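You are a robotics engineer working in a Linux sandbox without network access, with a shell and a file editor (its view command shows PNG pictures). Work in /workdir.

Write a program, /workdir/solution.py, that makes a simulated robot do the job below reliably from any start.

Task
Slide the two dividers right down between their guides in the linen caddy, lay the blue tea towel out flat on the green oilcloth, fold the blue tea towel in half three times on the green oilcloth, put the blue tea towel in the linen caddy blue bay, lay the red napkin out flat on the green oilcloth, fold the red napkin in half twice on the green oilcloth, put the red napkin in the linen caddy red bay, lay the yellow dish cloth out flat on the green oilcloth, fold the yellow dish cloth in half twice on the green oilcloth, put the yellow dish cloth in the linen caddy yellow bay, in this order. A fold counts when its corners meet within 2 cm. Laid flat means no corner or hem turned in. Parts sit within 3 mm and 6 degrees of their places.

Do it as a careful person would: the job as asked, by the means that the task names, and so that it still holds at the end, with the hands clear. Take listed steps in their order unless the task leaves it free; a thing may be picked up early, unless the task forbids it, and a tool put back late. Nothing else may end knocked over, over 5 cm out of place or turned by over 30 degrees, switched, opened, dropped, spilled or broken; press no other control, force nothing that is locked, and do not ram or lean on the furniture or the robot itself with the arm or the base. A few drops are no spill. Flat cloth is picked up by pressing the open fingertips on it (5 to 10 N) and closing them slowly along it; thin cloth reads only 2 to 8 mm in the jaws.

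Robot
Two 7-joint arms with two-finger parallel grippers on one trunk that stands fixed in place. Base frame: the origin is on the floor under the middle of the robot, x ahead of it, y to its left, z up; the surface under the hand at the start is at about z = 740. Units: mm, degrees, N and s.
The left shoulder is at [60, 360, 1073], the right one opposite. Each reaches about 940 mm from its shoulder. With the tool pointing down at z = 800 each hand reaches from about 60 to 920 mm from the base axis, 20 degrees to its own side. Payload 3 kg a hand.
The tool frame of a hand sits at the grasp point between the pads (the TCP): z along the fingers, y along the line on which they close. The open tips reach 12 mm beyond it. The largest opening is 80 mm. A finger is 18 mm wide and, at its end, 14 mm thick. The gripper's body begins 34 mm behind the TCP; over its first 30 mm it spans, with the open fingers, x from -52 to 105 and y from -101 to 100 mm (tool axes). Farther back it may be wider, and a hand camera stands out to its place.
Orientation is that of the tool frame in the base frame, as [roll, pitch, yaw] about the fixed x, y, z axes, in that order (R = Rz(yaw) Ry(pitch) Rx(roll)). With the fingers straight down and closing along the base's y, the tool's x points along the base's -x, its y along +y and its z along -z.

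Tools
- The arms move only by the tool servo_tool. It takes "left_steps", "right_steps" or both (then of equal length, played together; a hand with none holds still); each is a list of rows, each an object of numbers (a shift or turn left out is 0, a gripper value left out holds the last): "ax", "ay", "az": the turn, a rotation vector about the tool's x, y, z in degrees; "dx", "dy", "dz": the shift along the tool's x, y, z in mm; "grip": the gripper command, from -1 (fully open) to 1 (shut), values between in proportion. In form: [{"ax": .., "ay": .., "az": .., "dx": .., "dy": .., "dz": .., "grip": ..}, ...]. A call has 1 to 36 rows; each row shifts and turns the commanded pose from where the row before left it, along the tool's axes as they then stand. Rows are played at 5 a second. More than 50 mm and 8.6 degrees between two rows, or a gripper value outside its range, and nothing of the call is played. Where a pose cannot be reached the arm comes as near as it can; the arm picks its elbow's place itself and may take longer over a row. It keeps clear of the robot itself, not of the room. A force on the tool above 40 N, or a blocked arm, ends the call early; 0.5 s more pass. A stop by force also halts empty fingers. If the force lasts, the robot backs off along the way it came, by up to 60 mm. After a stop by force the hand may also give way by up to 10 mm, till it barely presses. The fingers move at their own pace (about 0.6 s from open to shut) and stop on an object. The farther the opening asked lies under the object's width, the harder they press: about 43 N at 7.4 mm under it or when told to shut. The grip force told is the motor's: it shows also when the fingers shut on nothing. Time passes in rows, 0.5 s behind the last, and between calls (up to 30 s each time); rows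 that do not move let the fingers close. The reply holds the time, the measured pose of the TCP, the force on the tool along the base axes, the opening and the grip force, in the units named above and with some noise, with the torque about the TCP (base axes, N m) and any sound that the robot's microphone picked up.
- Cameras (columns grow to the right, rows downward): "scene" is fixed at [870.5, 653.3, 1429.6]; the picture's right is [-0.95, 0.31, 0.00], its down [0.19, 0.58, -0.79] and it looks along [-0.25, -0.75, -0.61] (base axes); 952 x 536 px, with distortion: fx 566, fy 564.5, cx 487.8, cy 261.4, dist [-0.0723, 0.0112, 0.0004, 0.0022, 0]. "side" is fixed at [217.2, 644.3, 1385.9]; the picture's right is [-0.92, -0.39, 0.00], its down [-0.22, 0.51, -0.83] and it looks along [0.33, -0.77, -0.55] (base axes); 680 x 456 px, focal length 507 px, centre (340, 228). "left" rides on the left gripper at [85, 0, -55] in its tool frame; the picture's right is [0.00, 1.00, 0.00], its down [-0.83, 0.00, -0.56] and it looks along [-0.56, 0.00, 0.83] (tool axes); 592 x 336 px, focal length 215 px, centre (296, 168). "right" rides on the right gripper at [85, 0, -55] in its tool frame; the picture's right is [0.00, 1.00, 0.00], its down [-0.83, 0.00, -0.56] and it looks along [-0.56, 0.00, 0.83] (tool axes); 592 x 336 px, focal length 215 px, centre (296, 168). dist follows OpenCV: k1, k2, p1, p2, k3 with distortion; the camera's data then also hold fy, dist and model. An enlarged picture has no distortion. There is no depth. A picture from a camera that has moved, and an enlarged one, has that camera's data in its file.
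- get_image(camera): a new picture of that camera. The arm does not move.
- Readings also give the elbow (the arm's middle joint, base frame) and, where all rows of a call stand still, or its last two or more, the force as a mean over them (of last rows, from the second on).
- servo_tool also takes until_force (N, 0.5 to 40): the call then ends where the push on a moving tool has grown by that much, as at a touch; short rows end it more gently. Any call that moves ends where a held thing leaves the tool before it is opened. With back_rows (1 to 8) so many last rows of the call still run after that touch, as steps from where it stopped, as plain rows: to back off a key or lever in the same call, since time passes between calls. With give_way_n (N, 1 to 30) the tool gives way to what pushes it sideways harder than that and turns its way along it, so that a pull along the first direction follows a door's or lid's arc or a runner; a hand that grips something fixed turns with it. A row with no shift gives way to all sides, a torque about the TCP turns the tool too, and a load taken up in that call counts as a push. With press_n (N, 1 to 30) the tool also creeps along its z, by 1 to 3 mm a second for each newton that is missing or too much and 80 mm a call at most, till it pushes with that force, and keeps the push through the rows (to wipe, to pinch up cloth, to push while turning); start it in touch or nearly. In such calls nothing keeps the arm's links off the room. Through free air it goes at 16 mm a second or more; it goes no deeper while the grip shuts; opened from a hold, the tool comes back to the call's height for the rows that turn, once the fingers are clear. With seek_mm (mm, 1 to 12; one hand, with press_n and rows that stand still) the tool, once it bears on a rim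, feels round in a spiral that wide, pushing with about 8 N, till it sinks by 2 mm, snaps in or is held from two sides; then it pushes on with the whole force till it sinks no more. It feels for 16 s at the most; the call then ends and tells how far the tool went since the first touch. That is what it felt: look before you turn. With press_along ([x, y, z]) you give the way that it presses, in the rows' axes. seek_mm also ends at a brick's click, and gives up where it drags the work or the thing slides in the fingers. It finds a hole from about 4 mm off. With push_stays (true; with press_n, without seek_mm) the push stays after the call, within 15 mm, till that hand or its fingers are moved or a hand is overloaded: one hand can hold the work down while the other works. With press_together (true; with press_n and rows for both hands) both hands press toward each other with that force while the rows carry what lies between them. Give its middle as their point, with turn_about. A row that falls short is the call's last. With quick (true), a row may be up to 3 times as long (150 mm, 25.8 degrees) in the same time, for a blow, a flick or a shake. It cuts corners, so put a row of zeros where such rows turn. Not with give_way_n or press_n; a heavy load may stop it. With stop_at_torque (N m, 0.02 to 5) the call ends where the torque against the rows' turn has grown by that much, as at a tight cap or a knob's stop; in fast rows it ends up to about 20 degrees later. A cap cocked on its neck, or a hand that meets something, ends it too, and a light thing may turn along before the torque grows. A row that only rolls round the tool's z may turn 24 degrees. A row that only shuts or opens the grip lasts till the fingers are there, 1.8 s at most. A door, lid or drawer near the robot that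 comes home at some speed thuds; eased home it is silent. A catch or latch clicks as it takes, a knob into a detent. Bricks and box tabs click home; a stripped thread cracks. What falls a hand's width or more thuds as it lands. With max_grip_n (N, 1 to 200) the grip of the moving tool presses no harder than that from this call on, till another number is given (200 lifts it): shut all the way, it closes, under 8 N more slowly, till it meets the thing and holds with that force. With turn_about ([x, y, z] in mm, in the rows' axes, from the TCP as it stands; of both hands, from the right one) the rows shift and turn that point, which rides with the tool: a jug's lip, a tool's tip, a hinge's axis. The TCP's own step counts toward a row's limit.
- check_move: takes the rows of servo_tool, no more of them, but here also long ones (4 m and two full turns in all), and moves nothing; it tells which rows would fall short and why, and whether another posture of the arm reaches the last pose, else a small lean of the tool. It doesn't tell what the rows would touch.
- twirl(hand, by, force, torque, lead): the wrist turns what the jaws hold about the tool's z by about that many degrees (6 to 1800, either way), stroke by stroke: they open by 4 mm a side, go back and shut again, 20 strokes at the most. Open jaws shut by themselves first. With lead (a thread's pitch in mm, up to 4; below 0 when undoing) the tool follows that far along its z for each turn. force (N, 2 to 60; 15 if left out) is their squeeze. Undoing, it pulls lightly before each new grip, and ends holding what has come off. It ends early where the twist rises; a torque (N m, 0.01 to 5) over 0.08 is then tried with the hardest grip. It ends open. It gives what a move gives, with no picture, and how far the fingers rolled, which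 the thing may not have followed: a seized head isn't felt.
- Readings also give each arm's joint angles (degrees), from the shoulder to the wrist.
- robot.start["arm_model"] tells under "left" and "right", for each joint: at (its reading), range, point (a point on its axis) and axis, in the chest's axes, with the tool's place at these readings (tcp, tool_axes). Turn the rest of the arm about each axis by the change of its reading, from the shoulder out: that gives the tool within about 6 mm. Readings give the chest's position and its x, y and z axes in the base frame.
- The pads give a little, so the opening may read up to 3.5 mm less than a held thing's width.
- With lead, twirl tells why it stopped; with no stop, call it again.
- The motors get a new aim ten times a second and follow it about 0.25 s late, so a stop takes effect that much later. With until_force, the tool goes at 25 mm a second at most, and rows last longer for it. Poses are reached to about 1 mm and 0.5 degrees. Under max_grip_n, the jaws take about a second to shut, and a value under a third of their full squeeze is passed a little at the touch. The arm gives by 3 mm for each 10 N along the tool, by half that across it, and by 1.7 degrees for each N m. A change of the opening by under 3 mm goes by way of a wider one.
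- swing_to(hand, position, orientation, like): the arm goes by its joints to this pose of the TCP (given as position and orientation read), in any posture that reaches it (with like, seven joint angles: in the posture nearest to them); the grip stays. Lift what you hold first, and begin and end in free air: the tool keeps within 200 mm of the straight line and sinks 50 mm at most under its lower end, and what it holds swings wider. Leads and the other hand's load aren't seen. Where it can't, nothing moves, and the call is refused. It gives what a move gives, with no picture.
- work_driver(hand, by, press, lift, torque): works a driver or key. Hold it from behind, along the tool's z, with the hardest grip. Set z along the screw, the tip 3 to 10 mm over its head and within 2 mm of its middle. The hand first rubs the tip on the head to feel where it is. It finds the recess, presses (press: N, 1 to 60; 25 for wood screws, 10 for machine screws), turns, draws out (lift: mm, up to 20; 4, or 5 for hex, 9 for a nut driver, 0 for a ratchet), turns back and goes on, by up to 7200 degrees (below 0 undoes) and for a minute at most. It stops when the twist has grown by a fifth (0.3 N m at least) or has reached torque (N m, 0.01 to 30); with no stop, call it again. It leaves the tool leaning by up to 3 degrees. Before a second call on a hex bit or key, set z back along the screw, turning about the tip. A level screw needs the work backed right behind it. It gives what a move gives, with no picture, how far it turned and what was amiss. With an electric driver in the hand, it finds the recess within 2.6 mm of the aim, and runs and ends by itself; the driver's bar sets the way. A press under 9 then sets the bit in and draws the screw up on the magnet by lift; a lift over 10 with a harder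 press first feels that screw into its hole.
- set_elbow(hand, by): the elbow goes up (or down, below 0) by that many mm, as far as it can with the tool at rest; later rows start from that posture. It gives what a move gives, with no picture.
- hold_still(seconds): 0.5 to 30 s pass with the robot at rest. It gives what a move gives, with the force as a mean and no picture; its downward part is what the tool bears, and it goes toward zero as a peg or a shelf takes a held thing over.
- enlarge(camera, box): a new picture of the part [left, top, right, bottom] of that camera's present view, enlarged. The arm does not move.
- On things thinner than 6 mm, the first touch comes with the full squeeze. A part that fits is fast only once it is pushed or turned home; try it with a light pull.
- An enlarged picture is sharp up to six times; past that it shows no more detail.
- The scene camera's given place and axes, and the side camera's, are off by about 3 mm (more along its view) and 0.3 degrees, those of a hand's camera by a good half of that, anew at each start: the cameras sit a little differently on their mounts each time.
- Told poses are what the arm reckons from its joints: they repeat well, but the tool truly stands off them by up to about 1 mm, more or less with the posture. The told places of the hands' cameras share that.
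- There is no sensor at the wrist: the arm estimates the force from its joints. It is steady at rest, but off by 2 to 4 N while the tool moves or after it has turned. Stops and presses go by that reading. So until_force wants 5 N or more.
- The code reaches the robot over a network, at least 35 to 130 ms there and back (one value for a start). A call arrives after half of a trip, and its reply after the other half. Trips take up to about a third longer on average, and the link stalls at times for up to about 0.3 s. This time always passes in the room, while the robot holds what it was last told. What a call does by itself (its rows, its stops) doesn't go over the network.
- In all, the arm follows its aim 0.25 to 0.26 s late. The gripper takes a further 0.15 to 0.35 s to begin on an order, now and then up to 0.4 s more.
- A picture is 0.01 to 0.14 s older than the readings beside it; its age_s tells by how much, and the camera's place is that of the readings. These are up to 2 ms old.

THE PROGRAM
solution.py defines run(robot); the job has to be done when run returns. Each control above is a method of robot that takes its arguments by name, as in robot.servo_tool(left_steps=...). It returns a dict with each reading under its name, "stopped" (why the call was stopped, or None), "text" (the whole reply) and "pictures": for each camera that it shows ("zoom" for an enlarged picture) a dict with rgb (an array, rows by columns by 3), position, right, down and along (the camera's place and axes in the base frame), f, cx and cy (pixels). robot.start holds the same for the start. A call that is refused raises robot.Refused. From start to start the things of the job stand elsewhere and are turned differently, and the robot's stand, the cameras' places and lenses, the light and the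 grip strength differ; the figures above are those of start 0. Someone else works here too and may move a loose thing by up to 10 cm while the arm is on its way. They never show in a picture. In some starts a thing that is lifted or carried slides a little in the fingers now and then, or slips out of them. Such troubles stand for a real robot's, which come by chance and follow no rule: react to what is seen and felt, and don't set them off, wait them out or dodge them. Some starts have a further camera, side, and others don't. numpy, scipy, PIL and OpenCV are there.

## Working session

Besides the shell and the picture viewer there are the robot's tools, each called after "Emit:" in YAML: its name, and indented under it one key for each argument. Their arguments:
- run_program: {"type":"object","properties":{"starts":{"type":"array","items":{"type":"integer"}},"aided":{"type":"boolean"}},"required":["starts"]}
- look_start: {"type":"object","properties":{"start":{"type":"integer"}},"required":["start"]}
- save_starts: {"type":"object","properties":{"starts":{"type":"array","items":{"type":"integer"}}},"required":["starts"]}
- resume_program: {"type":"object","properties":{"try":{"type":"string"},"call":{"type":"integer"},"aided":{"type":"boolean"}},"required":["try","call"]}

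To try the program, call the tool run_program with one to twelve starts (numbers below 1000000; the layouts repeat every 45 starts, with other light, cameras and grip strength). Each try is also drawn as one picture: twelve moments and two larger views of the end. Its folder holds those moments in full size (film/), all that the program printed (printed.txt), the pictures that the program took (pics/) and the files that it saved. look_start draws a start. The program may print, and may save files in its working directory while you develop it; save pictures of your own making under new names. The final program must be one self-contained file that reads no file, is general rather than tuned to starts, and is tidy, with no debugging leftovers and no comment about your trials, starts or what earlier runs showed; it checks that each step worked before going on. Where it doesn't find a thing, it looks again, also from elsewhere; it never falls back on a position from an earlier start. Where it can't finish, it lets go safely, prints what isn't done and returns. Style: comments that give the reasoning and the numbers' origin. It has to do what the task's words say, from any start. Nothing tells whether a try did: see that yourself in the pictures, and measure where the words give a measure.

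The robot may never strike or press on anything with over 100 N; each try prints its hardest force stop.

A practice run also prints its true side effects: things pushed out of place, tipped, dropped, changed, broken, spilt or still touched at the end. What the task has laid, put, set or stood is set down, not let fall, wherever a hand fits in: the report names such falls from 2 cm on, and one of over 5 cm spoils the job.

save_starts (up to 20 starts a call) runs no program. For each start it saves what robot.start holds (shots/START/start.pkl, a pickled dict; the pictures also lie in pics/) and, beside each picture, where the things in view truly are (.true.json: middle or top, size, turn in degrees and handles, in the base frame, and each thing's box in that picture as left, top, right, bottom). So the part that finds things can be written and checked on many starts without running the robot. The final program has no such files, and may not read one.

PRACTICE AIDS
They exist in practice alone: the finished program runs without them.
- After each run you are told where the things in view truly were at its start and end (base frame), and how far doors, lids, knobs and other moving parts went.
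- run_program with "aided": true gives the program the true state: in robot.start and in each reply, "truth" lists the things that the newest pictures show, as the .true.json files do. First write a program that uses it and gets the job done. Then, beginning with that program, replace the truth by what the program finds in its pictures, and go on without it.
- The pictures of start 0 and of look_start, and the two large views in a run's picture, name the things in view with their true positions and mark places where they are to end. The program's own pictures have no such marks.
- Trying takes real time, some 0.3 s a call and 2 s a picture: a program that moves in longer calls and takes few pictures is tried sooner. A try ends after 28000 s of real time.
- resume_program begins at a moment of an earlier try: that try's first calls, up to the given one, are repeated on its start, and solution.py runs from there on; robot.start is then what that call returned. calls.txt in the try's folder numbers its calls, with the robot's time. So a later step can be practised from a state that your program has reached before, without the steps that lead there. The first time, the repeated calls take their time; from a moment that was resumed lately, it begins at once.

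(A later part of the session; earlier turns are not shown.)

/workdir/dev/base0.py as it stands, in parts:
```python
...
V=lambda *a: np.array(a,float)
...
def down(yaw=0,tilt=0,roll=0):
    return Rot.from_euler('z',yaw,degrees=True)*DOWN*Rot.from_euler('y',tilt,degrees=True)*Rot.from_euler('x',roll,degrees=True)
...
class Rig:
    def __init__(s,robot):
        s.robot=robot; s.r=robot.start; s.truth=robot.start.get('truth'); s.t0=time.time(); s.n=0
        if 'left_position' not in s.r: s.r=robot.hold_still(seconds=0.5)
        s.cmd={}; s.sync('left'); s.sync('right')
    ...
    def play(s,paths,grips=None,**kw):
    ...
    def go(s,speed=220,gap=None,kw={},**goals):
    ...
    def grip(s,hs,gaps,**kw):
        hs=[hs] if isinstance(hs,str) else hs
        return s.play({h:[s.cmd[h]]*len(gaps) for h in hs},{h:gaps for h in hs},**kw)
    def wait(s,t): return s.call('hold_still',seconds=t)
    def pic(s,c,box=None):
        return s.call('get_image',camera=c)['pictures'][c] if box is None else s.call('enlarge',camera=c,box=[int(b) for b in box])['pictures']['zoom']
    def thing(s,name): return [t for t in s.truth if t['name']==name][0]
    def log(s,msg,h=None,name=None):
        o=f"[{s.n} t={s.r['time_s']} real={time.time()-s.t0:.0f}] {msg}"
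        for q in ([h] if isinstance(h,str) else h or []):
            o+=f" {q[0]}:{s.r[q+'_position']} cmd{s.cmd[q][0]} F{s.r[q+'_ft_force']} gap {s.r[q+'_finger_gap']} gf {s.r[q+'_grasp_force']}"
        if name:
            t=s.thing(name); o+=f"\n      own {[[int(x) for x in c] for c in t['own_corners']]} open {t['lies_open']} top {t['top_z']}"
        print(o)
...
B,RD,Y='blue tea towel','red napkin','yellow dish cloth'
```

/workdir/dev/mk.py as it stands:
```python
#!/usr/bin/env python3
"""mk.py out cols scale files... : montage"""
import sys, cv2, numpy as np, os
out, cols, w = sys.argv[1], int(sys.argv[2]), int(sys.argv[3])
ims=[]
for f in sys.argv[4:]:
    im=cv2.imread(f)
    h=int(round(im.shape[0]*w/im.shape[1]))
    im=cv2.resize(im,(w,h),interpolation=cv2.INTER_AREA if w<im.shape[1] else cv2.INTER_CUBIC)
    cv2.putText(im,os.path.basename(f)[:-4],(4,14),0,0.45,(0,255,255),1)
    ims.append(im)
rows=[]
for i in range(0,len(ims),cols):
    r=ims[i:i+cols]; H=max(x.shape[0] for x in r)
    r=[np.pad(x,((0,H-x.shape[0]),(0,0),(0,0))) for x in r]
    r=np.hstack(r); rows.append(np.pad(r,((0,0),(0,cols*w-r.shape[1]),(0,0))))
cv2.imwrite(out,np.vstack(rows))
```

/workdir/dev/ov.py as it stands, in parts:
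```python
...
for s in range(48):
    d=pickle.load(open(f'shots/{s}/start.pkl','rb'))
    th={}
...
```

```bash
cd /workdir; R=runs/005_start0; head -12 $R/printed.txt; head -10 $R/calls.txt; ls $R/pics/*.png | tail -n +5; dev/mk.py view/a.png 3 592 $(ls $R/pics/*.png | tail -n +5)
```

```text
[1 t=2.8 real=1] above r:[542.6, -174.1, 829.8] cmd[ 542.9 -173.1  830. ] F[1.0, -0.2, 0.0] gap 80.0 gf 0.2
      own [[541, -188, 742], [501, -84, 741], [529, 46, 741], [687, -107, 746]] open 0.26 top 808.0
[2 t=3.8 real=3] near r:[543.0, -173.9, 770.1] cmd[ 542.9 -173.1  770. ] F[0.2, -0.3, 1.1] gap 50.0 gf 0.1
[3 t=5.4 real=5] settled r:[542.9, -174.1, 770.2] cmd[ 542.9 -173.1  770. ] F[0.5, -1.0, 0.7] gap 50.0 gf 0.0
   stopped: stopped in row 5 (right hand): the force on the tool changed by as much as was asked; the commanded pose now lies on the row's line, as far along as the tool got
[5 t=7.2 real=10] touch r:[543.2, -173.4, 755.2] cmd[ 543.2 -173.4  755.2] F[0.3, -0.2, 2.2] gap 50.0 gf 0.0
      own [[542, -194, 749], [501, -84, 741], [529, 46, 741], [687, -107, 745]] open 0.26 top 807.0
[7 t=25.5 real=44] closed r:[544.0, -173.2, 754.9] cmd[ 544.  -173.2  754.9] F[-0.8, 1.0, 7.1] gap 2.0 gf 16.1
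      own [[544, -174, 750], [502, -97, 741], [529, 46, 741], [690, -105, 744]] open 0.27 top 804.0
[9 t=27.6 real=50] lifted r:[542.3, -173.1, 845.9] cmd[ 542.9 -173.1  850. ] F[-0.5, 1.1, -1.1] gap 2.0 gf 16.6
      own [[543, -173, 841], [502, -97, 741], [530, 46, 741], [698, -100, 743]] open 0.28 top 853.0
[11 t=30.5 real=57] hung r:[560.7, -89.6, 1317.1] cmd[ 560.  -90. 1320.] F[-0.3, 1.2, -1.1] gap 1.8 gf 16.6
1 2.8 s servo_tool
2 3.8 s servo_tool
3 5.4 s hold_still
4 5.5 s enlarge
5 7.2 s servo_tool
6 7.3 s enlarge
7 25.5 s servo_tool
8 25.6 s enlarge
9 27.6 s servo_tool
10 27.7 s enlarge
runs/005_start0/pics/005_zoom.png
runs/005_start0/pics/007_zoom.png
runs/005_start0/pics/010_zoom.png
runs/005_start0/pics/012_zoom.png
runs/005_start0/pics/021_left.png
runs/005_start0/pics/024_left.png
runs/005_start0/pics/028_left.png
runs/005_start0/pics/032_left.png
runs/005_start0/pics/035_left.png
runs/005_start0/pics/039_scene.png
```

View /workdir/view/a.png

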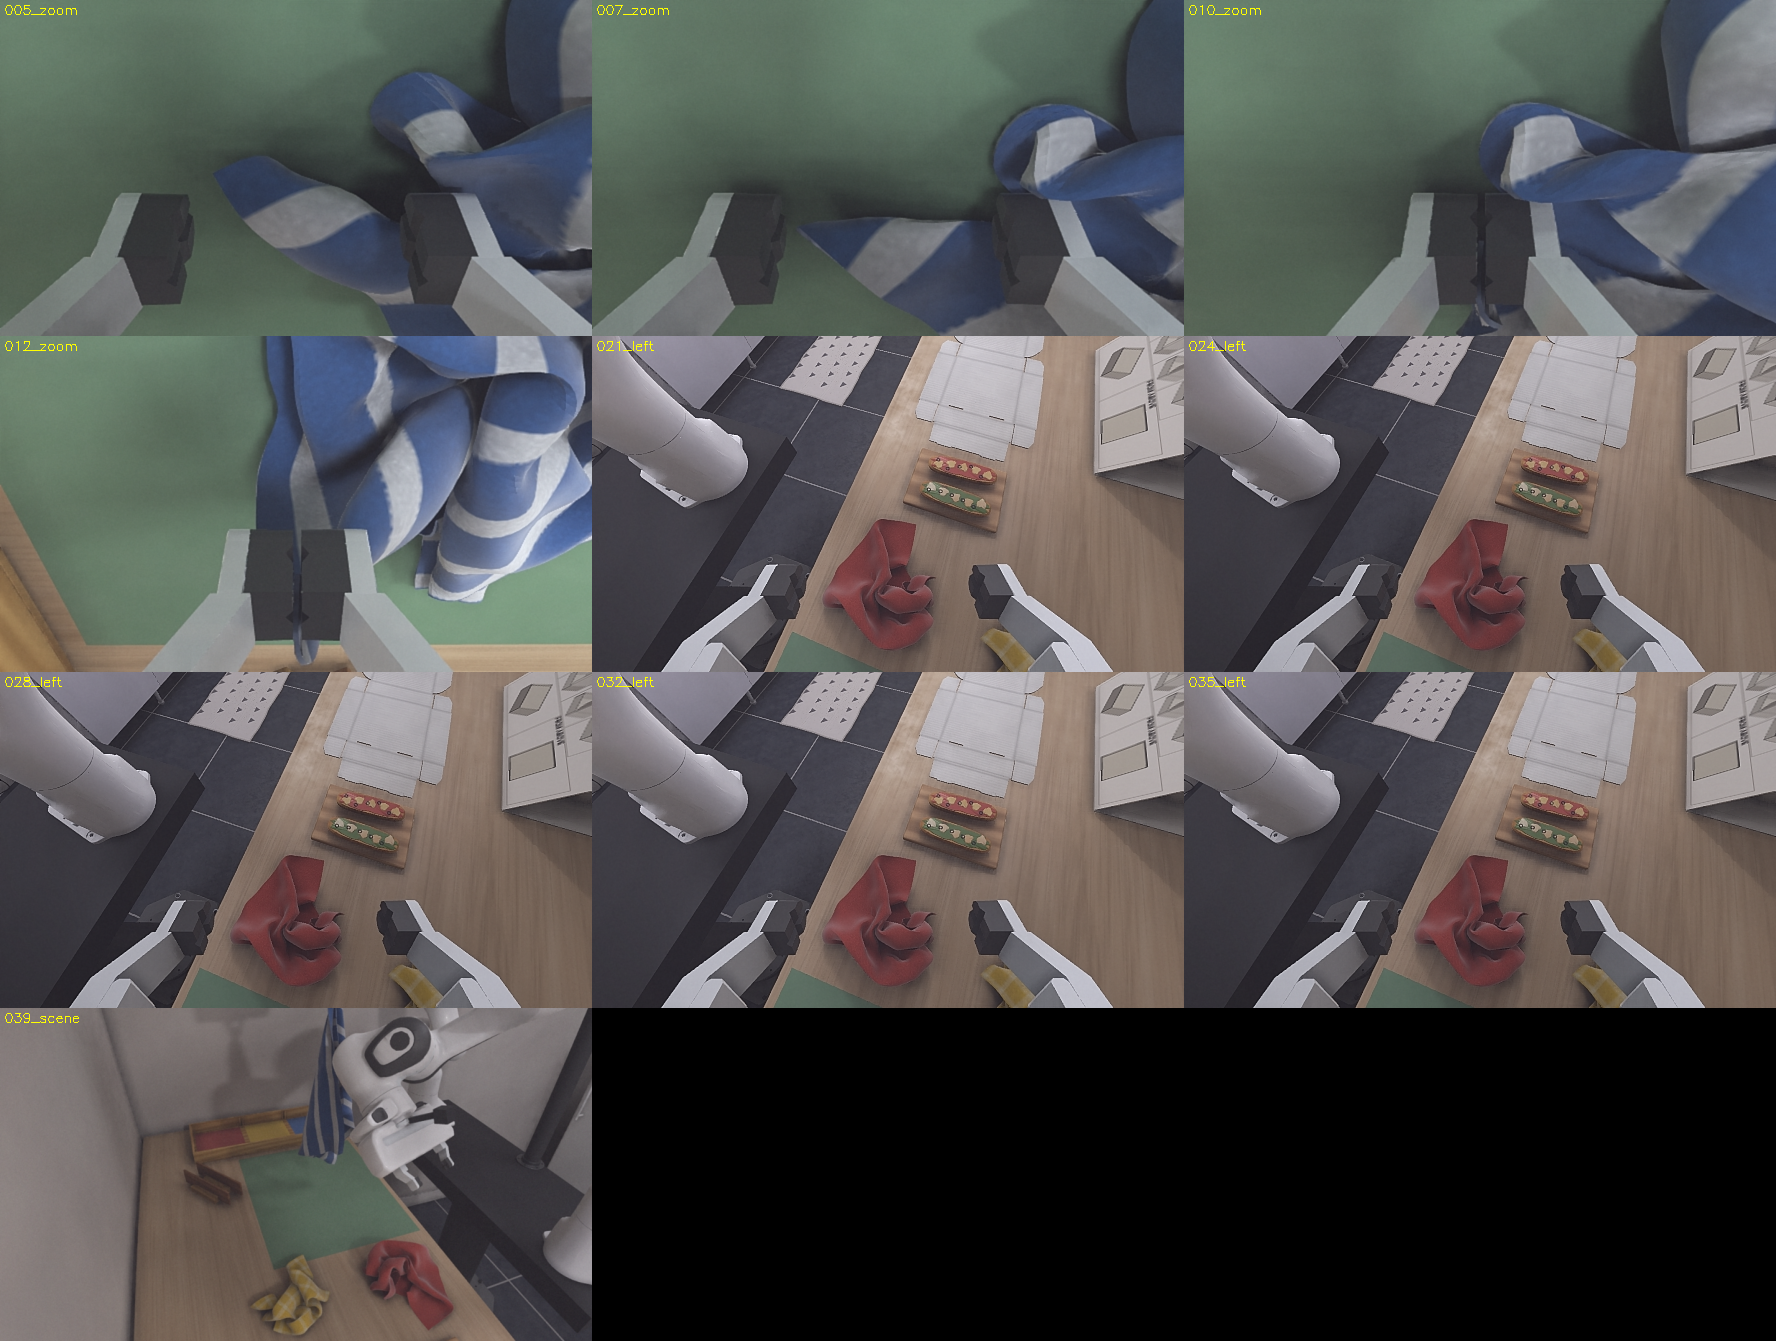

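```bash
cd /workdir; cat >> dev/base0.py <<'E'
def yaw_of(d): return math.degrees(math.atan2(d[1],d[0]))
def wrap(a,c=0,per=360): return (a-c+per/2)%per-per/2+c
def close(g,hs,gap0,press=7,n=6):
    hs=[hs] if isinstance(hs,str) else hs
    paths={h:[(g.cmd[h][0]+V(0.15*((i+1)%2),0,0),g.cmd[h][1]) for i in range(n+2)] for h in hs}
    gaps=[gap0*(1-(i+1)/n) for i in range(n)]+[0,0]
    return g.play(paths,{h:gaps for h in hs},**({'press_n':press} if press else {}))
def pinch(g,h,p,yaw,gap=50,press=7):
    g.go(**{h:([p[0],p[1],830],down(yaw))},gap=gap,speed=250)
    g.go(**{h:([p[0],p[1],760],None)})
    g.go(**{h:([p[0],p[1],742],None)},speed=25,kw=dict(until_force=6))
    close(g,h,gap,press)
def top_view(g,h,c):
    g.go(**{h:([c[0]+20,c[1],1000],down(0,30))},speed=250)
    return g.pic(h,[110,10,482,260])
E
cat > dev/e2.py <<'E'
def run(robot):
    g=Rig(robot)
    x=g.thing(B)['centre'][0]
    name={556:B,615:RD,644:Y}[int(x)]; diag={B:500,RD:440,Y:380}[name]
    O=V(*g.thing('green oilcloth')['top'])
    h='right' if name==B else 'left'; o='left' if name==B else 'right'
    LP=([400,380,1050],down(0)); RP=([400,-420,1050],down(0)); park={'left':LP,'right':RP}
    if name!=B:
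        c=V(*g.thing(B)['centre']); pinch(g,'right',c,0,80); g.go(right=([c[0],c[1],1150],None)); g.go(right=([650,-445,1150],None)); g.go(right=([650,-445,830],None)); g.grip('right',[80]); g.go(right=RP)
    else: g.go(left=LP)
    c=V(*g.thing(name)['centre'])
    pinch(g,h,c,0,80); g.log('pinched',h,name)
    def hang_lay(h,o,L):
        s=1 if h=='left' else -1
        p=g.cmd[h][0]
        g.go(**{h:([p[0],p[1],900],None)})
        g.go(**{h:([O[0],O[1]-s*150,740+diag+40],None),o:([O[0]-120,O[1]-s*420,1050],down(s*65,-50))}); g.wait(1)
        g.log('hung',h,name); g.pic(o)
        low=min(g.thing(name)['own_corners'],key=lambda c:c[2]); L=g.cmd[h][0][2]-low[2]
        g.go(**{o:park[o]})
        g.go(**{h:([O[0],O[1]-s*L/2-s*40,740+L+5],None)})
        g.go(**{h:([O[0],O[1]+s*L/2,790],None)},speed=200); g.go(**{h:([O[0],O[1]+s*(L/2+15),762],None)})
        g.grip(h,[60]); g.go(**{h:([O[0],O[1]+s*(L/2+15),850],None)},gap=80)
        top_view(g,h,O); g.log('laid',h,name)
        cs=np.array(g.thing(name)['own_corners']); return cs[np.argmax(-s*cs[:,1])]
    tip=hang_lay(h,o,0)
    h,o=o,h; s=1 if h=='left' else -1
    g.go(**{o:park[o]})
    pinch(g,h,tip+V(0,-s*20,0),0); g.log('pinched',h,name)
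    hang_lay(h,o,0)
    cs=np.array(g.thing(name)['own_corners']); a=cs[np.argmax(cs[:,1])]; b=cs[np.argmin(cs[:,1])]
    g.go(**{h:park[h]})
    pinch(g,'left',a-V(0,20,0),0); pinch(g,'right',b+V(0,20,0),0); g.log('both',['left','right'],name)
    w=np.linalg.norm(g.cmd['left'][0]-g.cmd['right'][0])/2+3
    g.go(left=([O[0]+150,O[1]+w,1050],None),right=([O[0]+150,O[1]-w,1050],None)); g.wait(1); g.log('diag',['left','right'],name)
    g.pic('scene'); g.pic('side')
    g.go(left=([O[0]-130,O[1]+w,765],None),right=([O[0]-130,O[1]-w,765],None)); g.grip(['left','right'],[50])
    g.go(left=([O[0]-130,O[1]+w,850],None),right=([O[0]-130,O[1]-w,850],None),gap=80)
    g.go(left=LP); top_view(g,'right',O); g.log('tri',None,name)
E
cat dev/base0.py dev/e2.py > solution.py
```

```text
(no output)
```

Emit:
run_program:
  starts: [0,2,3]
  aided: true

```text
start 0: the program ran to its end; ended at 101 s after 53 calls; force stops 0; side effects: none; picture: runs/006_start0/film.png
truly, at the start (base frame, mm): divider middle [848.0, -209.0, 769.0], turned 127.0 degrees; divider middle [888.0, -179.0, 769.0], turned 127.0 degrees; blue tea towel middle [556.0, -70.0, 759.0], its own corners [[541.0, -188.0, 742.0], [501.0, -84.0, 741.0], [529.0, 46.0, 741.0], [687.0, -107.0, 746.0]], 26% lying open; green oilcloth top [571.0, -90.0, 740.0], turned 90.0 degrees; linen caddy blue bay top [476.0, -445.0, 746.0], turned 90.0 degrees; red napkin middle [502.0, 259.0, 763.0], its own corners [[526.0, 204.0, 741.0], [572.0, 306.0, 763.0], [511.0, 393.0, 741.0], [426.0, 203.0, 741.0]], 31% lying open; linen caddy red bay top [814.0, -445.0, 746.0], turned 90.0 degrees; yellow dish cloth middle [747.0, 242.0, 756.0], its own corners [[845.0, 229.0, 749.0], [793.0, 272.0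, 741.0], [667.0, 242.0, 741.0], [727.0, 134.0, 741.0]], 26% lying open; linen caddy yellow bay top [636.0, -445.0, 746.0], turned 90.0 degrees; linen caddy middle [654.0, -445.0, 762.0], turned -90.0 degrees
truly, at the end (base frame, mm): divider middle [848.0, -209.0, 769.0], turned 127.0 degrees; divider middle [888.0, -179.0, 769.0], turned 127.0 degrees; blue tea towel middle [625.0, -251.0, 754.0], its own corners [[648.0, -345.0, 741.0], [439.0, -302.0, 741.0], [647.0, -282.0, 745.0], [591.0, -148.0, 741.0]], 34% lying open; green oilcloth top [571.0, -90.0, 740.0], turned 90.0 degrees; linen caddy blue bay top [477.0, -448.0, 746.0], turned 90.0 degrees; red napkin middle [501.0, 257.0, 763.0], its own corners [[523.0, 204.0, 741.0], [571.0, 306.0, 764.0], [511.0, 393.0, 741.0], [426.0, 203.0, 741.0]], 31% lying open; linen caddy red bay top [815.0, -446.0, 746.0], turned 90.0 degrees; yellow dish cloth middle [747.0, 242.0, 756.0], its own corners [[845.0, 229.0, 749.0], [793.0, 272.0, 741.0], [667.0, 242.0, 741.0], [727.0, 134.0, 741.0]], 26% lying open; linen caddy yellow bay top [637.0, -447.0, 746.0], turned 90.0 degrees; green baguette pizza middle [566.0, 461.0, 761.0], turned 88.0 degrees; serving board middle [566.0, 495.0, 746.0], turned 90.0 degrees; divider stand middle [868.0, -194.0, 750.0], turned 127.0 degrees; linen caddy middle [655.0, -447.0, 762.0], turned -90.0 degrees
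truly, parts that move: pizza box inner wall turns from 90 (shut) to 0 (open) degrees: -0 at the start, -0 to -0 on the way, -0 at the end; pizza box wall top turns from 90 (shut) to 0 (open) degrees: -0 at the start, -0 to -0 on the way, -0 at the end; pizza box left front ear turns from 90 (shut) to 0 (open) degrees: -0 at the start, -0 to -0 on the way, -0 at the end; pizza box front wall turns from 90 (shut) to 0 (open) degrees: -0 at the start, -0 to -0 on the way, -0 at the end; pizza box right front ear turns from 90 (shut) to 0 (open) degrees: -0 at the start, -0 to -0 on the way, -0 at the end
the row's line, as far along as the tool got
[5 t=12.0 real=22] pinched r:[556.7, -70.0, 756.1] cmd[556.7 -70.  756.1] F[1.0, -0.4, 6.3] gap 5.0 gf 43.2
      own [[562, -162, 749], [495, -86, 741], [544, 17, 748], [689, -106, 743]] open 0.2 top 798.0
[8 t=18.6 real=44] hung r:[571.3, 59.6, 1276.8] cmd[ 571.   60. 1280.] F[0.5, -0.9, -0.5] gap 5.0 gf 42.8
      own [[594, 15, 1190], [494, 38, 1139], [544, 101, 1192], [620, 50, 1164]] open 0.14 top 1311.0
[17 t=30.2 real=77] laid r:[591.6, -90.5, 997.0] cmd[ 591.  -90. 1000.] F[1.4, -1.2, 0.7] gap 79.8 gf 0.1
      own [[634, -178, 741], [463, -74, 749], [544, -79, 743], [645, -73, 741]] open 0.22 top 798.0
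   stopped: stopped in row 4 (left hand): the force on the tool changed by as much as was asked; the commanded pose now lies on the row's line, as far along as the tool got
[22 t=47.2 real=104] pinched l:[647.0, -93.3, 754.8] cmd[647.  -93.3 754.8] F[-0.2, 1.5, 6.9] gap 3.5 gf 42.8
      own [[636, -174, 741], [463, -74, 749], [543, -74, 745], [645, -81, 741]] open 0.21 top 802.0
   stopped: stopped in row 7 (right hand): the arm was blocked (hand on something outside); the commanded pose is now the measured one
[25 t=53.2 real=118] hung l:[603.8, -176.3, 1109.6] cmd[ 603.3 -176.9 1109.7] F[-1.1, 0.5, -1.2] gap 3.5 gf 42.8
      own [[582, -116, 867], [497, -163, 782], [636, -176, 926], [603, -169, 1087]] open 0.13 top 1117.0
[34 t=66.3 real=143] laid l:[620.6, 18.9, 1034.0] cmd[ 591.  -90. 1000.] F[-0.5, 2.0, 1.2] gap 80.0 gf 0.1
      own [[530, 12, 741], [480, -93, 741], [597, 44, 741], [584, 225, 758]] open 0.38 top 788.0
   stopped: stopped in row 4 (right hand): the force on the tool changed by as much as was asked; the commanded pose now lies on the row's line, as far along as the tool got
[43 t=86.2 real=165] both l:[615.0, 313.8, 769.1] cmd[615.  313.5 769. ] F[-0.7, -1.3, -0.3] gap 0.0 gf 34.0 r:[482.1, -72.8, 753.8] cmd[482.1 -72.8 753.8] F[-1.5, -0.2, 7.1] gap 2.2 gf 42.8
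      own [[528, 8, 741], [479, -85, 741], [594, 43, 741], [547, 222, 741]] open 0.38 top 779.0
[45 t=90.6 real=178] diag l:[720.7, 117.1, 1050.1] cmd[ 721.   117.4 1050. ] F[0.2, -1.6, -1.5] gap 0.0 gf 33.4 r:[719.7, -298.7, 1047.1] cmd[ 721.  -297.4 1050. ] F[-0.6, -0.2, -0.5] gap 2.2 gf 43.3
      own [[652, -342, 753], [716, -303, 1021], [751, -314, 798], [608, -141, 750]] open 0.21 top 1049.0
[53 t=100.6 real=199] tri
      own [[648, -345, 741], [439, -302, 741], [647, -282, 745], [591, -148, 741]] open 0.34 top 786.0

start 2: the program ran to its end; ended at 131 s after 61 calls; force stops 2, the hardest at 40 N; side effects: none; picture: runs/006_start2/film.png
truly, at the start (base frame, mm): divider middle [811.0, -151.0, 769.0], turned 84.0 degrees; divider middle [861.0, -156.0, 769.0], turned 84.0 degrees; blue tea towel middle [615.0, -114.0, 760.0], its own corners [[560.0, -213.0, 744.0], [562.0, -102.0, 741.0], [629.0, -16.0, 744.0], [755.0, -165.0, 744.0]], 24% lying open; green oilcloth top [571.0, -90.0, 740.0], turned 90.0 degrees; linen caddy blue bay top [476.0, -445.0, 746.0], turned 90.0 degrees; red napkin middle [495.0, 218.0, 762.0], its own corners [[505.0, 165.0, 741.0], [589.0, 242.0, 764.0], [503.0, 341.0, 741.0], [396.0, 175.0, 741.0]], 30% lying open; linen caddy red bay top [814.0, -445.0, 746.0], turned 90.0 degrees; yellow dish cloth middle [748.0, 254.0, 756.0], its own corners [[835.0, 309.0, 748.0], [780.0, 308.0, 742.0], [731.0, 193.0, 744.0], [767.0, 137.0, 750.0]], 29% lying open; linen caddy yellow bay top [636.0, -445.0, 746.0], turned 90.0 degrees; linen caddy middle [654.0, -445.0, 762.0], turned -90.0 degrees; green baguette pizza middle [566.0, 461.0, 761.0], turned 88.0 degrees; serving board middle [566.0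, 495.0, 746.0], turned 90.0 degrees; red baguette pizza middle [566.0, 529.0, 761.0], turned 93.0 degrees; divider stand middle [836.0, -154.0, 750.0], turned 84.0 degrees
truly, at the end (base frame, mm): divider middle [811.0, -151.0, 769.0], turned 84.0 degrees; divider middle [861.0, -156.0, 769.0], turned 84.0 degrees; blue tea towel middle [640.0, -420.0, 775.0], its own corners [[599.0, -458.0, 747.0], [551.0, -415.0, 750.0], [631.0, -405.0, 747.0], [661.0, -465.0, 747.0]], 17% lying open; green oilcloth top [571.0, -90.0, 740.0], turned 90.0 degrees; linen caddy blue bay top [477.0, -403.0, 746.0], turned 87.0 degrees; red napkin middle [493.0, -11.0, 748.0], its own corners [[546.0, 33.0, 746.0], [401.0, 8.0, 785.0], [604.0, 15.0, 745.0], [625.0, -8.0, 741.0]], 35% lying open; linen caddy red bay top [814.0, -424.0, 746.0], turned 87.0 degrees; yellow dish cloth middle [748.0, 254.0, 756.0], its own corners [[835.0, 309.0, 748.0], [780.0, 308.0, 742.0], [731.0, 193.0, 744.0], [767.0, 137.0, 750.0]], 29% lying open; linen caddy yellow bay top [636.0, -413.0, 746.0], turned 87.0 degrees; green baguette pizza middle [566.0, 461.0, 761.0], turned 88.0 degrees; divider stand middle [836.0, -154.0, 750.0], turned 84.0 degrees; serving board middle [566.0, 495.0, 746.0], turned 90.0 degrees; red baguette pizza middle [566.0, 529.0, 761.0], turned 93.0 degrees; linen caddy middle [654.0, -414.0, 762.0], turned -93.0 degrees
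truly, parts that move: pizza box inner wall turns from 90 (shut) to 0 (open) degrees: -0 at the start, -0 to -0 on the way, -0 at the end; pizza box wall top turns from 90 (shut) to 0 (open) degrees: -0 at the start, -0 to -0 on the way, -0 at the end; pizza box left front ear turns from 90 (shut) to 0 (open) degrees: -0 at the start, -0 to -0 on the way, -0 at the end
g outside); the commanded pose is now the measured one
[16 t=40.0 real=94] hung l:[535.4, -35.4, 1074.7] cmd[ 534.4  -38.6 1075.5] F[0.2, -1.4, -0.8] gap 3.8 gf 4.8
      own [[614, -64, 954], [590, 19, 1053], [545, -7, 961], [515, -32, 917]] open 0.16 top 1108.0
[25 t=54.9 real=127] laid l:[592.4, -86.3, 1000.0] cmd[ 591.  -90. 1000.] F[-0.1, 2.8, -0.8] gap 80.0 gf 0.0
      own [[674, -108, 741], [642, 49, 766], [590, -44, 741], [536, -135, 743]] open 0.32 top 796.0
   stopped: stopped in row 3 (right hand): the force on the tool changed by as much as was asked; the commanded pose now lies on the row's line, as far along as the tool got
[30 t=73.3 real=152] pinched r:[537.0, -113.6, 754.0] cmd[ 537.  -113.6  754. ] F[0.6, 1.4, 7.6] gap 0.0 gf 26.0
      own [[681, -110, 741], [642, 47, 766], [592, -45, 744], [535, -113, 741]] open 0.33 top 796.0
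[33 t=79.2 real=157] hung r:[571.0, 59.5, 1216.3] cmd[ 571.   60. 1220.] F[0.7, 0.5, -0.3] gap 0.0 gf 25.6
      own [[681, -109, 741], [642, 47, 766], [592, -44, 745], [535, -126, 750]] open 0.34 top 796.0
   stopped: stopped in row 17 (right hand): the force on the tool passed its limit at 40 N (the readings are from after the stop); the commanded pose is now the measured one
   stopped: stopped in row 1 (right hand): the force on the tool passed its limit at 40 N (the readings are from after the stop); the commanded pose is now the measured one
[42 t=94.1 real=177] laid r:[590.3, -89.9, 1001.5] cmd[ 591.  -90. 1000.] F[-0.5, 0.2, -0.6] gap 80.0 gf 0.1
      own [[681, -109, 741], [642, 47, 766], [592, -44, 745], [535, -126, 750]] open 0.34 top 796.0
   stopped: stopped in row 3 (left hand): the force on the tool changed by as much as was asked; the commanded pose now lies on the row's line, as far along as the tool got
[51 t=116.7 real=219] both l:[643.5, 31.3, 754.5] cmd[643.5  31.4 754.5] F[0.4, -1.4, 5.5] gap 2.9 gf 8.1 r:[522.1, -135.7, 758.1] cmd[ 522.1 -135.7  758.1] F[0.5, 1.4, 1.7] gap 0.0 gf 31.9
      own [[686, -103, 741], [643, 33, 766], [592, -44, 744], [535, -126, 747]] open 0.33 top 791.0
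[53 t=120.8 real=229] diag l:[720.7, 16.0, 1046.5] cmd[ 721.    16.3 1050. ] F[-0.7, 0.2, -0.7] gap 2.9 gf 7.8 r:[720.9, -196.3, 1049.4] cmd[ 721.  -196.3 1050. ] F[0.0, 1.4, -0.7] gap 0.0 gf 32.6
      own [[718, 51, 910], [721, 17, 1058], [687, 9, 818], [666, -12, 795]] open 0.14 top 1064.0
[61 t=131.2 real=251] tri
      own [[546, 33, 746], [401, 8, 785], [604, 15, 745], [625, -8, 741]] open 0.35 top 785.0

start 3: the program ran to its end; ended at 124 s after 61 calls; force stops 5, the hardest at 40 N; side effects: none; picture: runs/006_start3/film.png
truly, at the start (base frame, mm): divider middle [853.0, -146.0, 769.0], turned 83.0 degrees; divider middle [902.0, -152.0, 769.0], turned 83.0 degrees; blue tea towel middle [644.0, -101.0, 758.0], its own corners [[604.0, -214.0, 742.0], [602.0, -99.0, 741.0], [692.0, -20.0, 741.0], [787.0, -167.0, 742.0]], 27% lying open; green oilcloth top [571.0, -90.0, 740.0], turned 90.0 degrees; linen caddy blue bay top [476.0, -445.0, 746.0], turned 90.0 degrees; red napkin middle [509.0, 199.0, 759.0], its own corners [[517.0, 115.0, 741.0], [598.0, 196.0, 768.0], [541.0, 328.0, 752.0], [432.0, 155.0, 741.0]], 28% lying open; linen caddy red bay top [814.0, -445.0, 746.0], turned 90.0 degrees; yellow dish cloth middle [739.0, 265.0, 754.0], its own corners [[854.0, 272.0, 753.0], [804.0, 287.0, 741.0], [624.0, 312.0, 741.0], [703.0, 159.0, 742.0]], 37% lying open; linen caddy yellow bay top [636.0, -445.0, 746.0], turned 90.0 degrees; linen caddy middle [654.0, -445.0, 762.0], turned -90.0 degrees; green baguette pizza middle [566.0, 461.0, 761.0], turned 88.0 degrees; serving board middle [566.0, 495.0, 746.0], turned 90.0 degrees; red baguette pizza middle [566.0, 529.0, 761.0], turned 93.0 degrees; divider stand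 middle [877.0, -149.0, 750.0], turned 83.0 degrees
truly, at the end (base frame, mm): divider middle [853.0, -146.0, 769.0], turned 83.0 degrees; divider middle [902.0, -152.0, 769.0], turned 83.0 degrees; blue tea towel middle [639.0, -450.0, 778.0], its own corners [[632.0, -507.0, 747.0], [614.0, -449.0, 747.0], [690.0, -425.0, 747.0], [684.0, -477.0, 749.0]], 19% lying open; green oilcloth top [571.0, -90.0, 740.0], turned 90.0 degrees; linen caddy blue bay top [476.0, -445.0, 746.0], turned 90.0 degrees; red napkin middle [509.0, 199.0, 759.0], its own corners [[517.0, 115.0, 741.0], [598.0, 196.0, 768.0], [541.0, 328.0, 752.0], [432.0, 155.0, 741.0]], 28% lying open; linen caddy red bay top [814.0, -445.0, 746.0], turned 90.0 degrees; yellow dish cloth middle [650.0, -4.0, 753.0], its own corners [[663.0, 51.0, 741.0], [565.0, -3.0, 748.0], [620.0, 46.0, 741.0], [676.0, -50.0, 742.0]], 35% lying open; linen caddy yellow bay top [636.0, -445.0, 746.0], turned 90.0 degrees; green baguette pizza middle [566.0, 461.0, 761.0], turned 88.0 degrees; red baguette pizza middle [566.0, 529.0, 761.0], turned 93.0 degrees; serving board middle [566.0, 495.0, 746.0], turned 90.0 degrees; divider stand middle [877.0, -149.0, 750.0], turned 83.0 degrees; pizza box inner wall middle [566.0, 621.0, 741.0], turned to -0.0 degrees (shut 90.0, open 0.0); linen caddy middle [654.0, -445.0, 762.0], turned -90.0 degrees
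truly, parts that move: pizza box inner wall turns from 90 (shut) to 0 (open) degrees: -0 at the start, -0 to -0 on the way, -0 at the end; pizza box right front ear turns from 90 (shut) to 0 (open) degrees: -0 at the start, -0 to -0 on the way, -0 at the end; pizza box wall top turns from 90 (shut) to 0 (open) degrees: -0 at the start, -0 to -0 on the way, -0 at the end; pizza box left front ear turns from 90 (shut) to 0 (open) degrees: -0 at the start, -0 to -0 on the way, -0 at the end
38.6 -88.4 754.7] F[1.1, 1.7, 7.0] gap 2.7 gf 16.7
      own [[684, -36, 741], [573, -99, 746], [450, 12, 741], [527, -97, 742]] open 0.3 top 782.0
[33 t=74.4 real=165] hung r:[571.2, 59.3, 1156.6] cmd[ 571.   60. 1160.] F[-1.0, -0.3, -0.3] gap 2.3 gf 16.9
      own [[581, 31, 919], [563, 61, 897], [524, 4, 1049], [541, 20, 1100]] open 0.14 top 1171.0
[42 t=86.5 real=191] laid r:[590.5, -90.2, 996.7] cmd[ 591.  -90. 1000.] F[0.1, -0.7, -2.2] gap 80.0 gf 0.1
      own [[581, -14, 741], [568, -7, 741], [547, -201, 741], [560, -208, 743]] open 0.48 top 774.0
   stopped: stopped in row 3 (left hand): the force on the tool changed by as much as was asked; the commanded pose now lies on the row's line, as far along as the tool got
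   stopped: stopped in row 8 (right hand): the force on the tool passed its limit at 40 N (the readings are from after the stop); the commanded pose is now the measured one
   stopped: stopped in row 2 (right hand): the force on the tool passed its limit at 40 N (the readings are from after the stop); the commanded pose is now the measured one
   stopped: stopped in row 3 (right hand): the force on the tool changed by as much as was asked; the commanded pose now lies on the row's line, as far along as the tool got
[51 t=109.5 real=230] both l:[574.1, -18.5, 755.3] cmd[570.9 -24.  754.8] F[2.7, 0.3, 1.0] gap 2.7 gf 13.4 r:[553.3, -198.7, 826.5] cmd[ 553.3 -198.7  826.5] F[-3.3, 0.2, 3.5] gap 0.0 gf 29.4
      own [[595, -22, 751], [572, -18, 740], [541, -196, 741], [559, -197, 743]] open 0.45 top 767.0
   stopped: stopped in row 7 (right hand): the force on the tool passed its limit at 40 N (the readings are from after the stop); the commanded pose is now the measured one
[53 t=113.1 real=237] diag l:[678.8, 7.2, 942.1] cmd[677.5   5.3 940.3] F[0.1, -1.5, -0.5] gap 2.7 gf 13.6 r:[669.8, -183.7, 996.5] cmd[ 670.9 -182.7  995.4] F[-1.9, 0.6, 0.7] gap 0.0 gf 0.0
      own [[677, 29, 756], [671, 13, 917], [628, 48, 741], [681, -50, 749]] open 0.24 top 948.0
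   stopped: stopped in row 5 (right hand): the force on the tool passed its limit at 40 N (the readings are from after the stop); the commanded pose is now the measured one
   stopped: stopped in row 4 (right hand): the force on the tool passed its limit at 40 N (the readings are from after the stop) (hand on the other arm); the commanded pose is now the measured one
[61 t=124.2 real=252] tri
      own [[663, 51, 741], [565, -3, 748], [620, 46, 741], [676, -50, 742]] open 0.35 top 779.0
```

```bash
cd /workdir; dev/mk.py view/a.png 4 480 $(for s in 0 2 3; do ls runs/006_start$s/pics/*.png | tail -n +5 | grep -v -e side -e scene | head -4; done); grep -h stopped runs/006_start*/printed.txt | grep -v "as much as" | cut -c1-150; sed -n 1,24p runs/006_start0/calls.txt | tr '\n' ';'
```

```text
   stopped: stopped in row 7 (right hand): the arm was blocked (hand on something outside); the commanded pose is now the measured one
   stopped: stopped in row 9 (right hand): the arm was blocked (hand on something outside); the commanded pose is now the measured one
   stopped: stopped in row 17 (right hand): the force on the tool passed its limit at 40 N (the readings are from after the stop); the commanded pose 
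   stopped: stopped in row 1 (right hand): the force on the tool passed its limit at 40 N (the readings are from after the stop); the commanded pose i
   stopped: stopped in row 9 (right hand): the arm was blocked; the commanded pose is now the measured one
   stopped: stopped in row 8 (right hand): the force on the tool passed its limit at 40 N (the readings are from after the stop); the commanded pose i
   stopped: stopped in row 2 (right hand): the force on the tool passed its limit at 40 N (the readings are from after the stop); the commanded pose i
   stopped: stopped in row 7 (right hand): the force on the tool passed its limit at 40 N (the readings are from after the stop); the commanded pose i
   stopped: stopped in row 5 (right hand): the force on the tool passed its limit at 40 N (the readings are from after the stop); the commanded pose i
   stopped: stopped in row 4 (right hand): the force on the tool passed its limit at 40 N (the readings are from after the stop) (hand on the other ar
1 3.0 s servo_tool;2 5.0 s servo_tool;3 6.2 s servo_tool;4 7.4 s servo_tool;5 12.0 s servo_tool;6 13.6 s servo_tool;7 17.0 s servo_tool;8 18.6 s hold_still;9 18.7 s get_image;10 21.3 s servo_tool;11 23.8 s servo_tool;12 25.6 s servo_tool;13 26.4 s servo_tool;14 27.8 s servo_tool;15 28.8 s servo_tool;16 30.2 s servo_tool;17 30.4 s enlarge;18 33.0 s servo_tool;19 36.7 s servo_tool;20 37.7 s servo_tool;21 39.0 s servo_tool;22 47.2 s servo_tool;23 49.4 s servo_tool;24 51.6 s servo_tool;
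```

View /workdir/view/a.png

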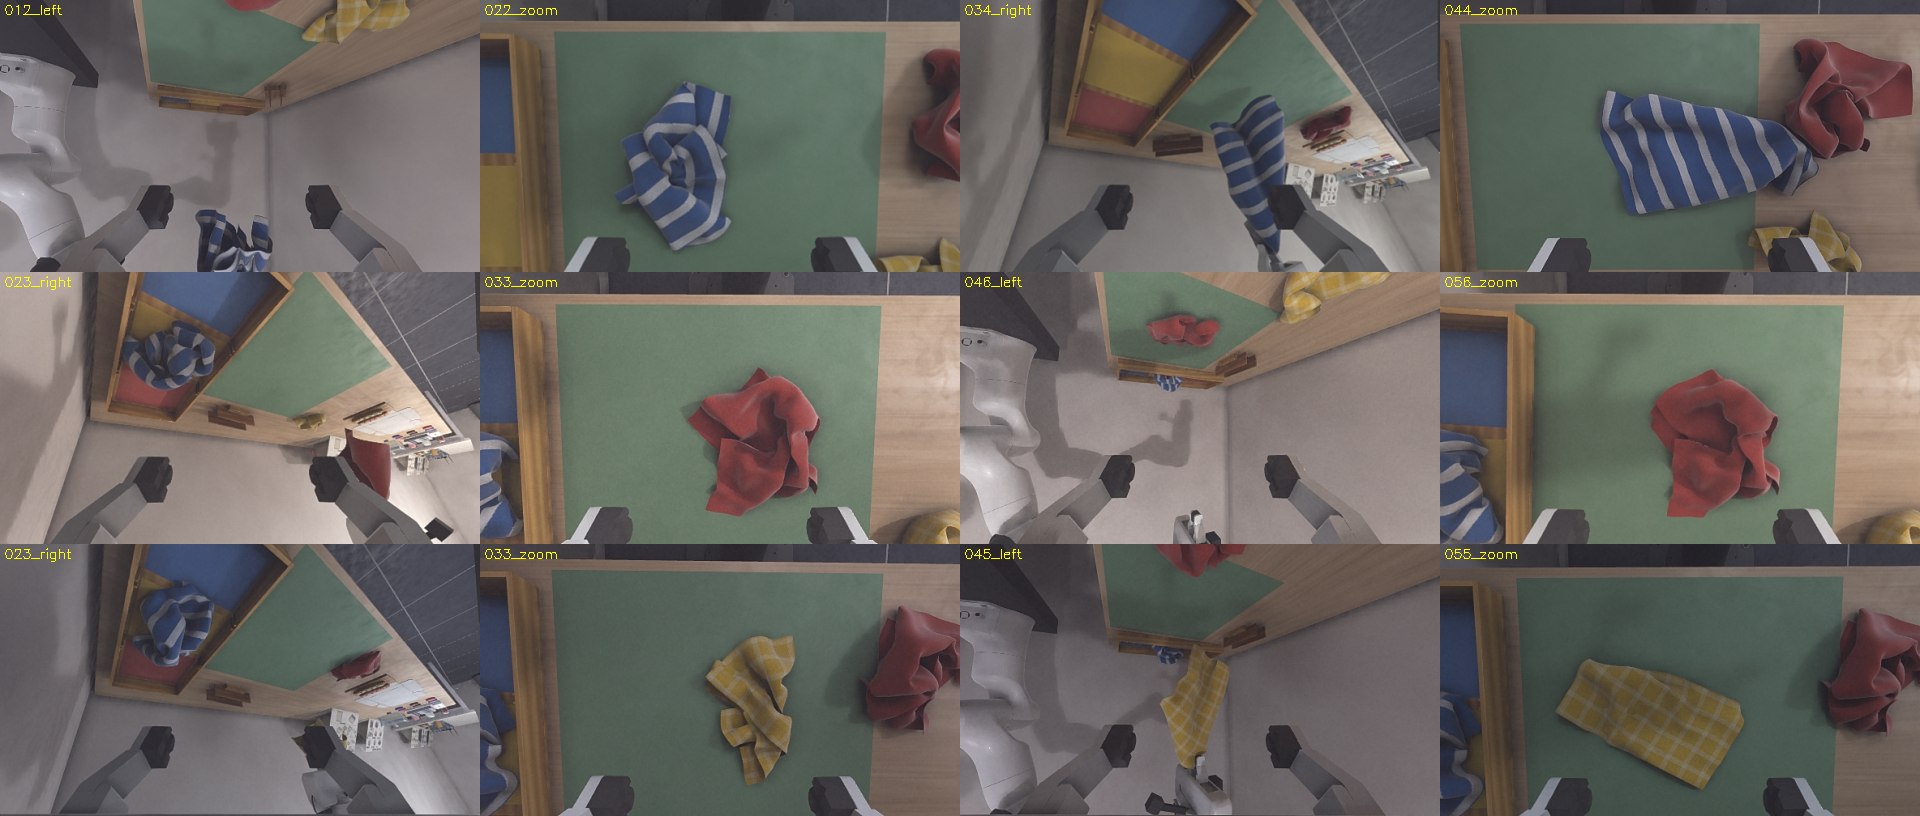

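```bash
cd /workdir; cat > dev/ortho.py <<'E'
import numpy as np, cv2, pickle, json
def load(path):
    d=json.load(open(path+'.json')); d={k:(np.array(v) if isinstance(v,list) else v) for k,v in d.items()}
    d['rgb']=cv2.imread(path+'.png')[:,:,::-1].copy(); return d
def project(pic,P):
    d=np.asarray(P,float)-pic['position']; z=d@pic['along']
    x=(d@pic['right'])/z; y=(d@pic['down'])/z
    if 'dist' in pic:
        k1,k2,p1,p2,k3=pic['dist']; r=x*x+y*y; k=1+r*(k1+r*(k2+r*k3))
        x,y=x*k+2*p1*x*y+p2*(r+2*x*x), y*k+p1*(r+2*y*y)+2*p2*x*y
    u=np.stack([pic['cx']+pic['f']*x,pic['cy']+pic.get('fy',pic['f'])*y],-1)
    u[z<1]=-1e4
    return u
def ortho(pic,x0,x1,y0,y1,z,res=1,off=0.5):
    X,Y=np.meshgrid(np.arange(x0,x1,res),np.arange(y0,y1,res),indexing='ij')
    u=project(pic,np.stack([X,Y,np.full(X.shape,float(z))],-1)).astype(np.float32)-off
    return cv2.remap(pic['rgb'],u[...,0],u[...,1],cv2.INTER_LINEAR)
if __name__=='__main__':
    ims=[]
    for s in (3,14,9,5):
        d=pickle.load(open(f'shots/{s}/start.pkl','rb'))
        im=ortho(d['pictures']['scene'],100,1150,-750,750,740,2)[:,:,::-1].copy()
        for x in range(100,1150,100): cv2.line(im,(0,(x-100)//2),(750,(x-100)//2),(0,255,255),1) if x%200==0 else None; cv2.putText(im,str(x),(0,(x-100)//2+4),0,0.4,(255,255,255))
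        for y in range(-700,750,100): cv2.line(im,((y+750)//2,0),((y+750)//2,525),(0,255,255),1) if y%200==0 else None; cv2.putText(im,str(y),((y+750)//2-15,12),0,0.4,(255,255,255))
        ims.append(im)
    cv2.imwrite('view/a.png',np.vstack([np.hstack(ims[:2]),np.hstack(ims[2:])]))
E
python3 dev/ortho.py; python3 - <<'E'
import pickle, json, glob, numpy as np
out=[]
for s in range(45):
    th={}
    for f in glob.glob(f'/workdir/shots/{s}/pics/*.true.json'):
        for t in json.load(open(f))['things']: th[(t['name'],tuple(t.get('centre',t.get('top'))))]=t
    c=[k[1] for k in th if k[0]=='linen caddy'][0]
    ds=[(k[1],t['yaw']) for k,t in th.items() if k[0]=='divider']
    far=max(ds); m=np.mean([d[0] for d in ds],0)
    out.append((round(np.hypot(far[0][0]-60,far[0][1]+360)),s,int(far[1]),int(m[0]-c[0]+83),int(m[1]-c[1]-355)))
print(sorted(out)[::-1])
E
```

```text
[(867, 3, 83, 306, -59), (858, 24, 71, 275, 20), (855, 13, 124, 284, -79), (848, 0, 127, 297, -104), (847, 44, 87, 260, 21), (847, 41, 107, 287, -73), (845, 15, 68, 287, -65), (841, 30, 104, 292, -123), (833, 32, 107, 261, -30), (833, 17, 126, 286, -125), (827, 2, 84, 265, -63), (826, 8, 61, 308, -69), (822, 20, 86, 264, -80), (821, 35, 116, 270, -116), (816, 22, 58, 259, -106), (813, 40, 65, 256, -69), (813, 6, 105, 257, -94), (810, 14, 112, 274, -45), (809, 39, 86, 238, -34), (809, 25, 65, 262, -116), (809, 11, 97, 253, -92), (803, 33, 101, 247, -98), (800, 16, 88, 276, 24), (799, 12, 73, 307, -104), (797, 29, 72, 287, -112), (795, 42, 102, 295, -75), (795, 18, 109, 292, -111), (790, 27, 68, 299, -116), (788, 23, 97, 293, -107), (785, 5, 78, 276, -27), (784, 10, 93, 235, -127), (778, 31, 116, 280, -83), (772, 1, 77, 243, -61), (771, 36, 71, 266, -136), (771, 28, 57, 281, -96), (760, 4, 114, 245, -15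), (750, 21, 115, 239, -81), (748, 7, 95, 257, -135), (745, 9, 103, 252, 9), (739, 26, 121, 284, -103), (733, 34, 104, 268, -67), (730, 19, 99, 238, 7), (727, 37, 83, 275, -113), (726, 38, 108, 274, -123), (713, 43, 91, 242, -48)]
```

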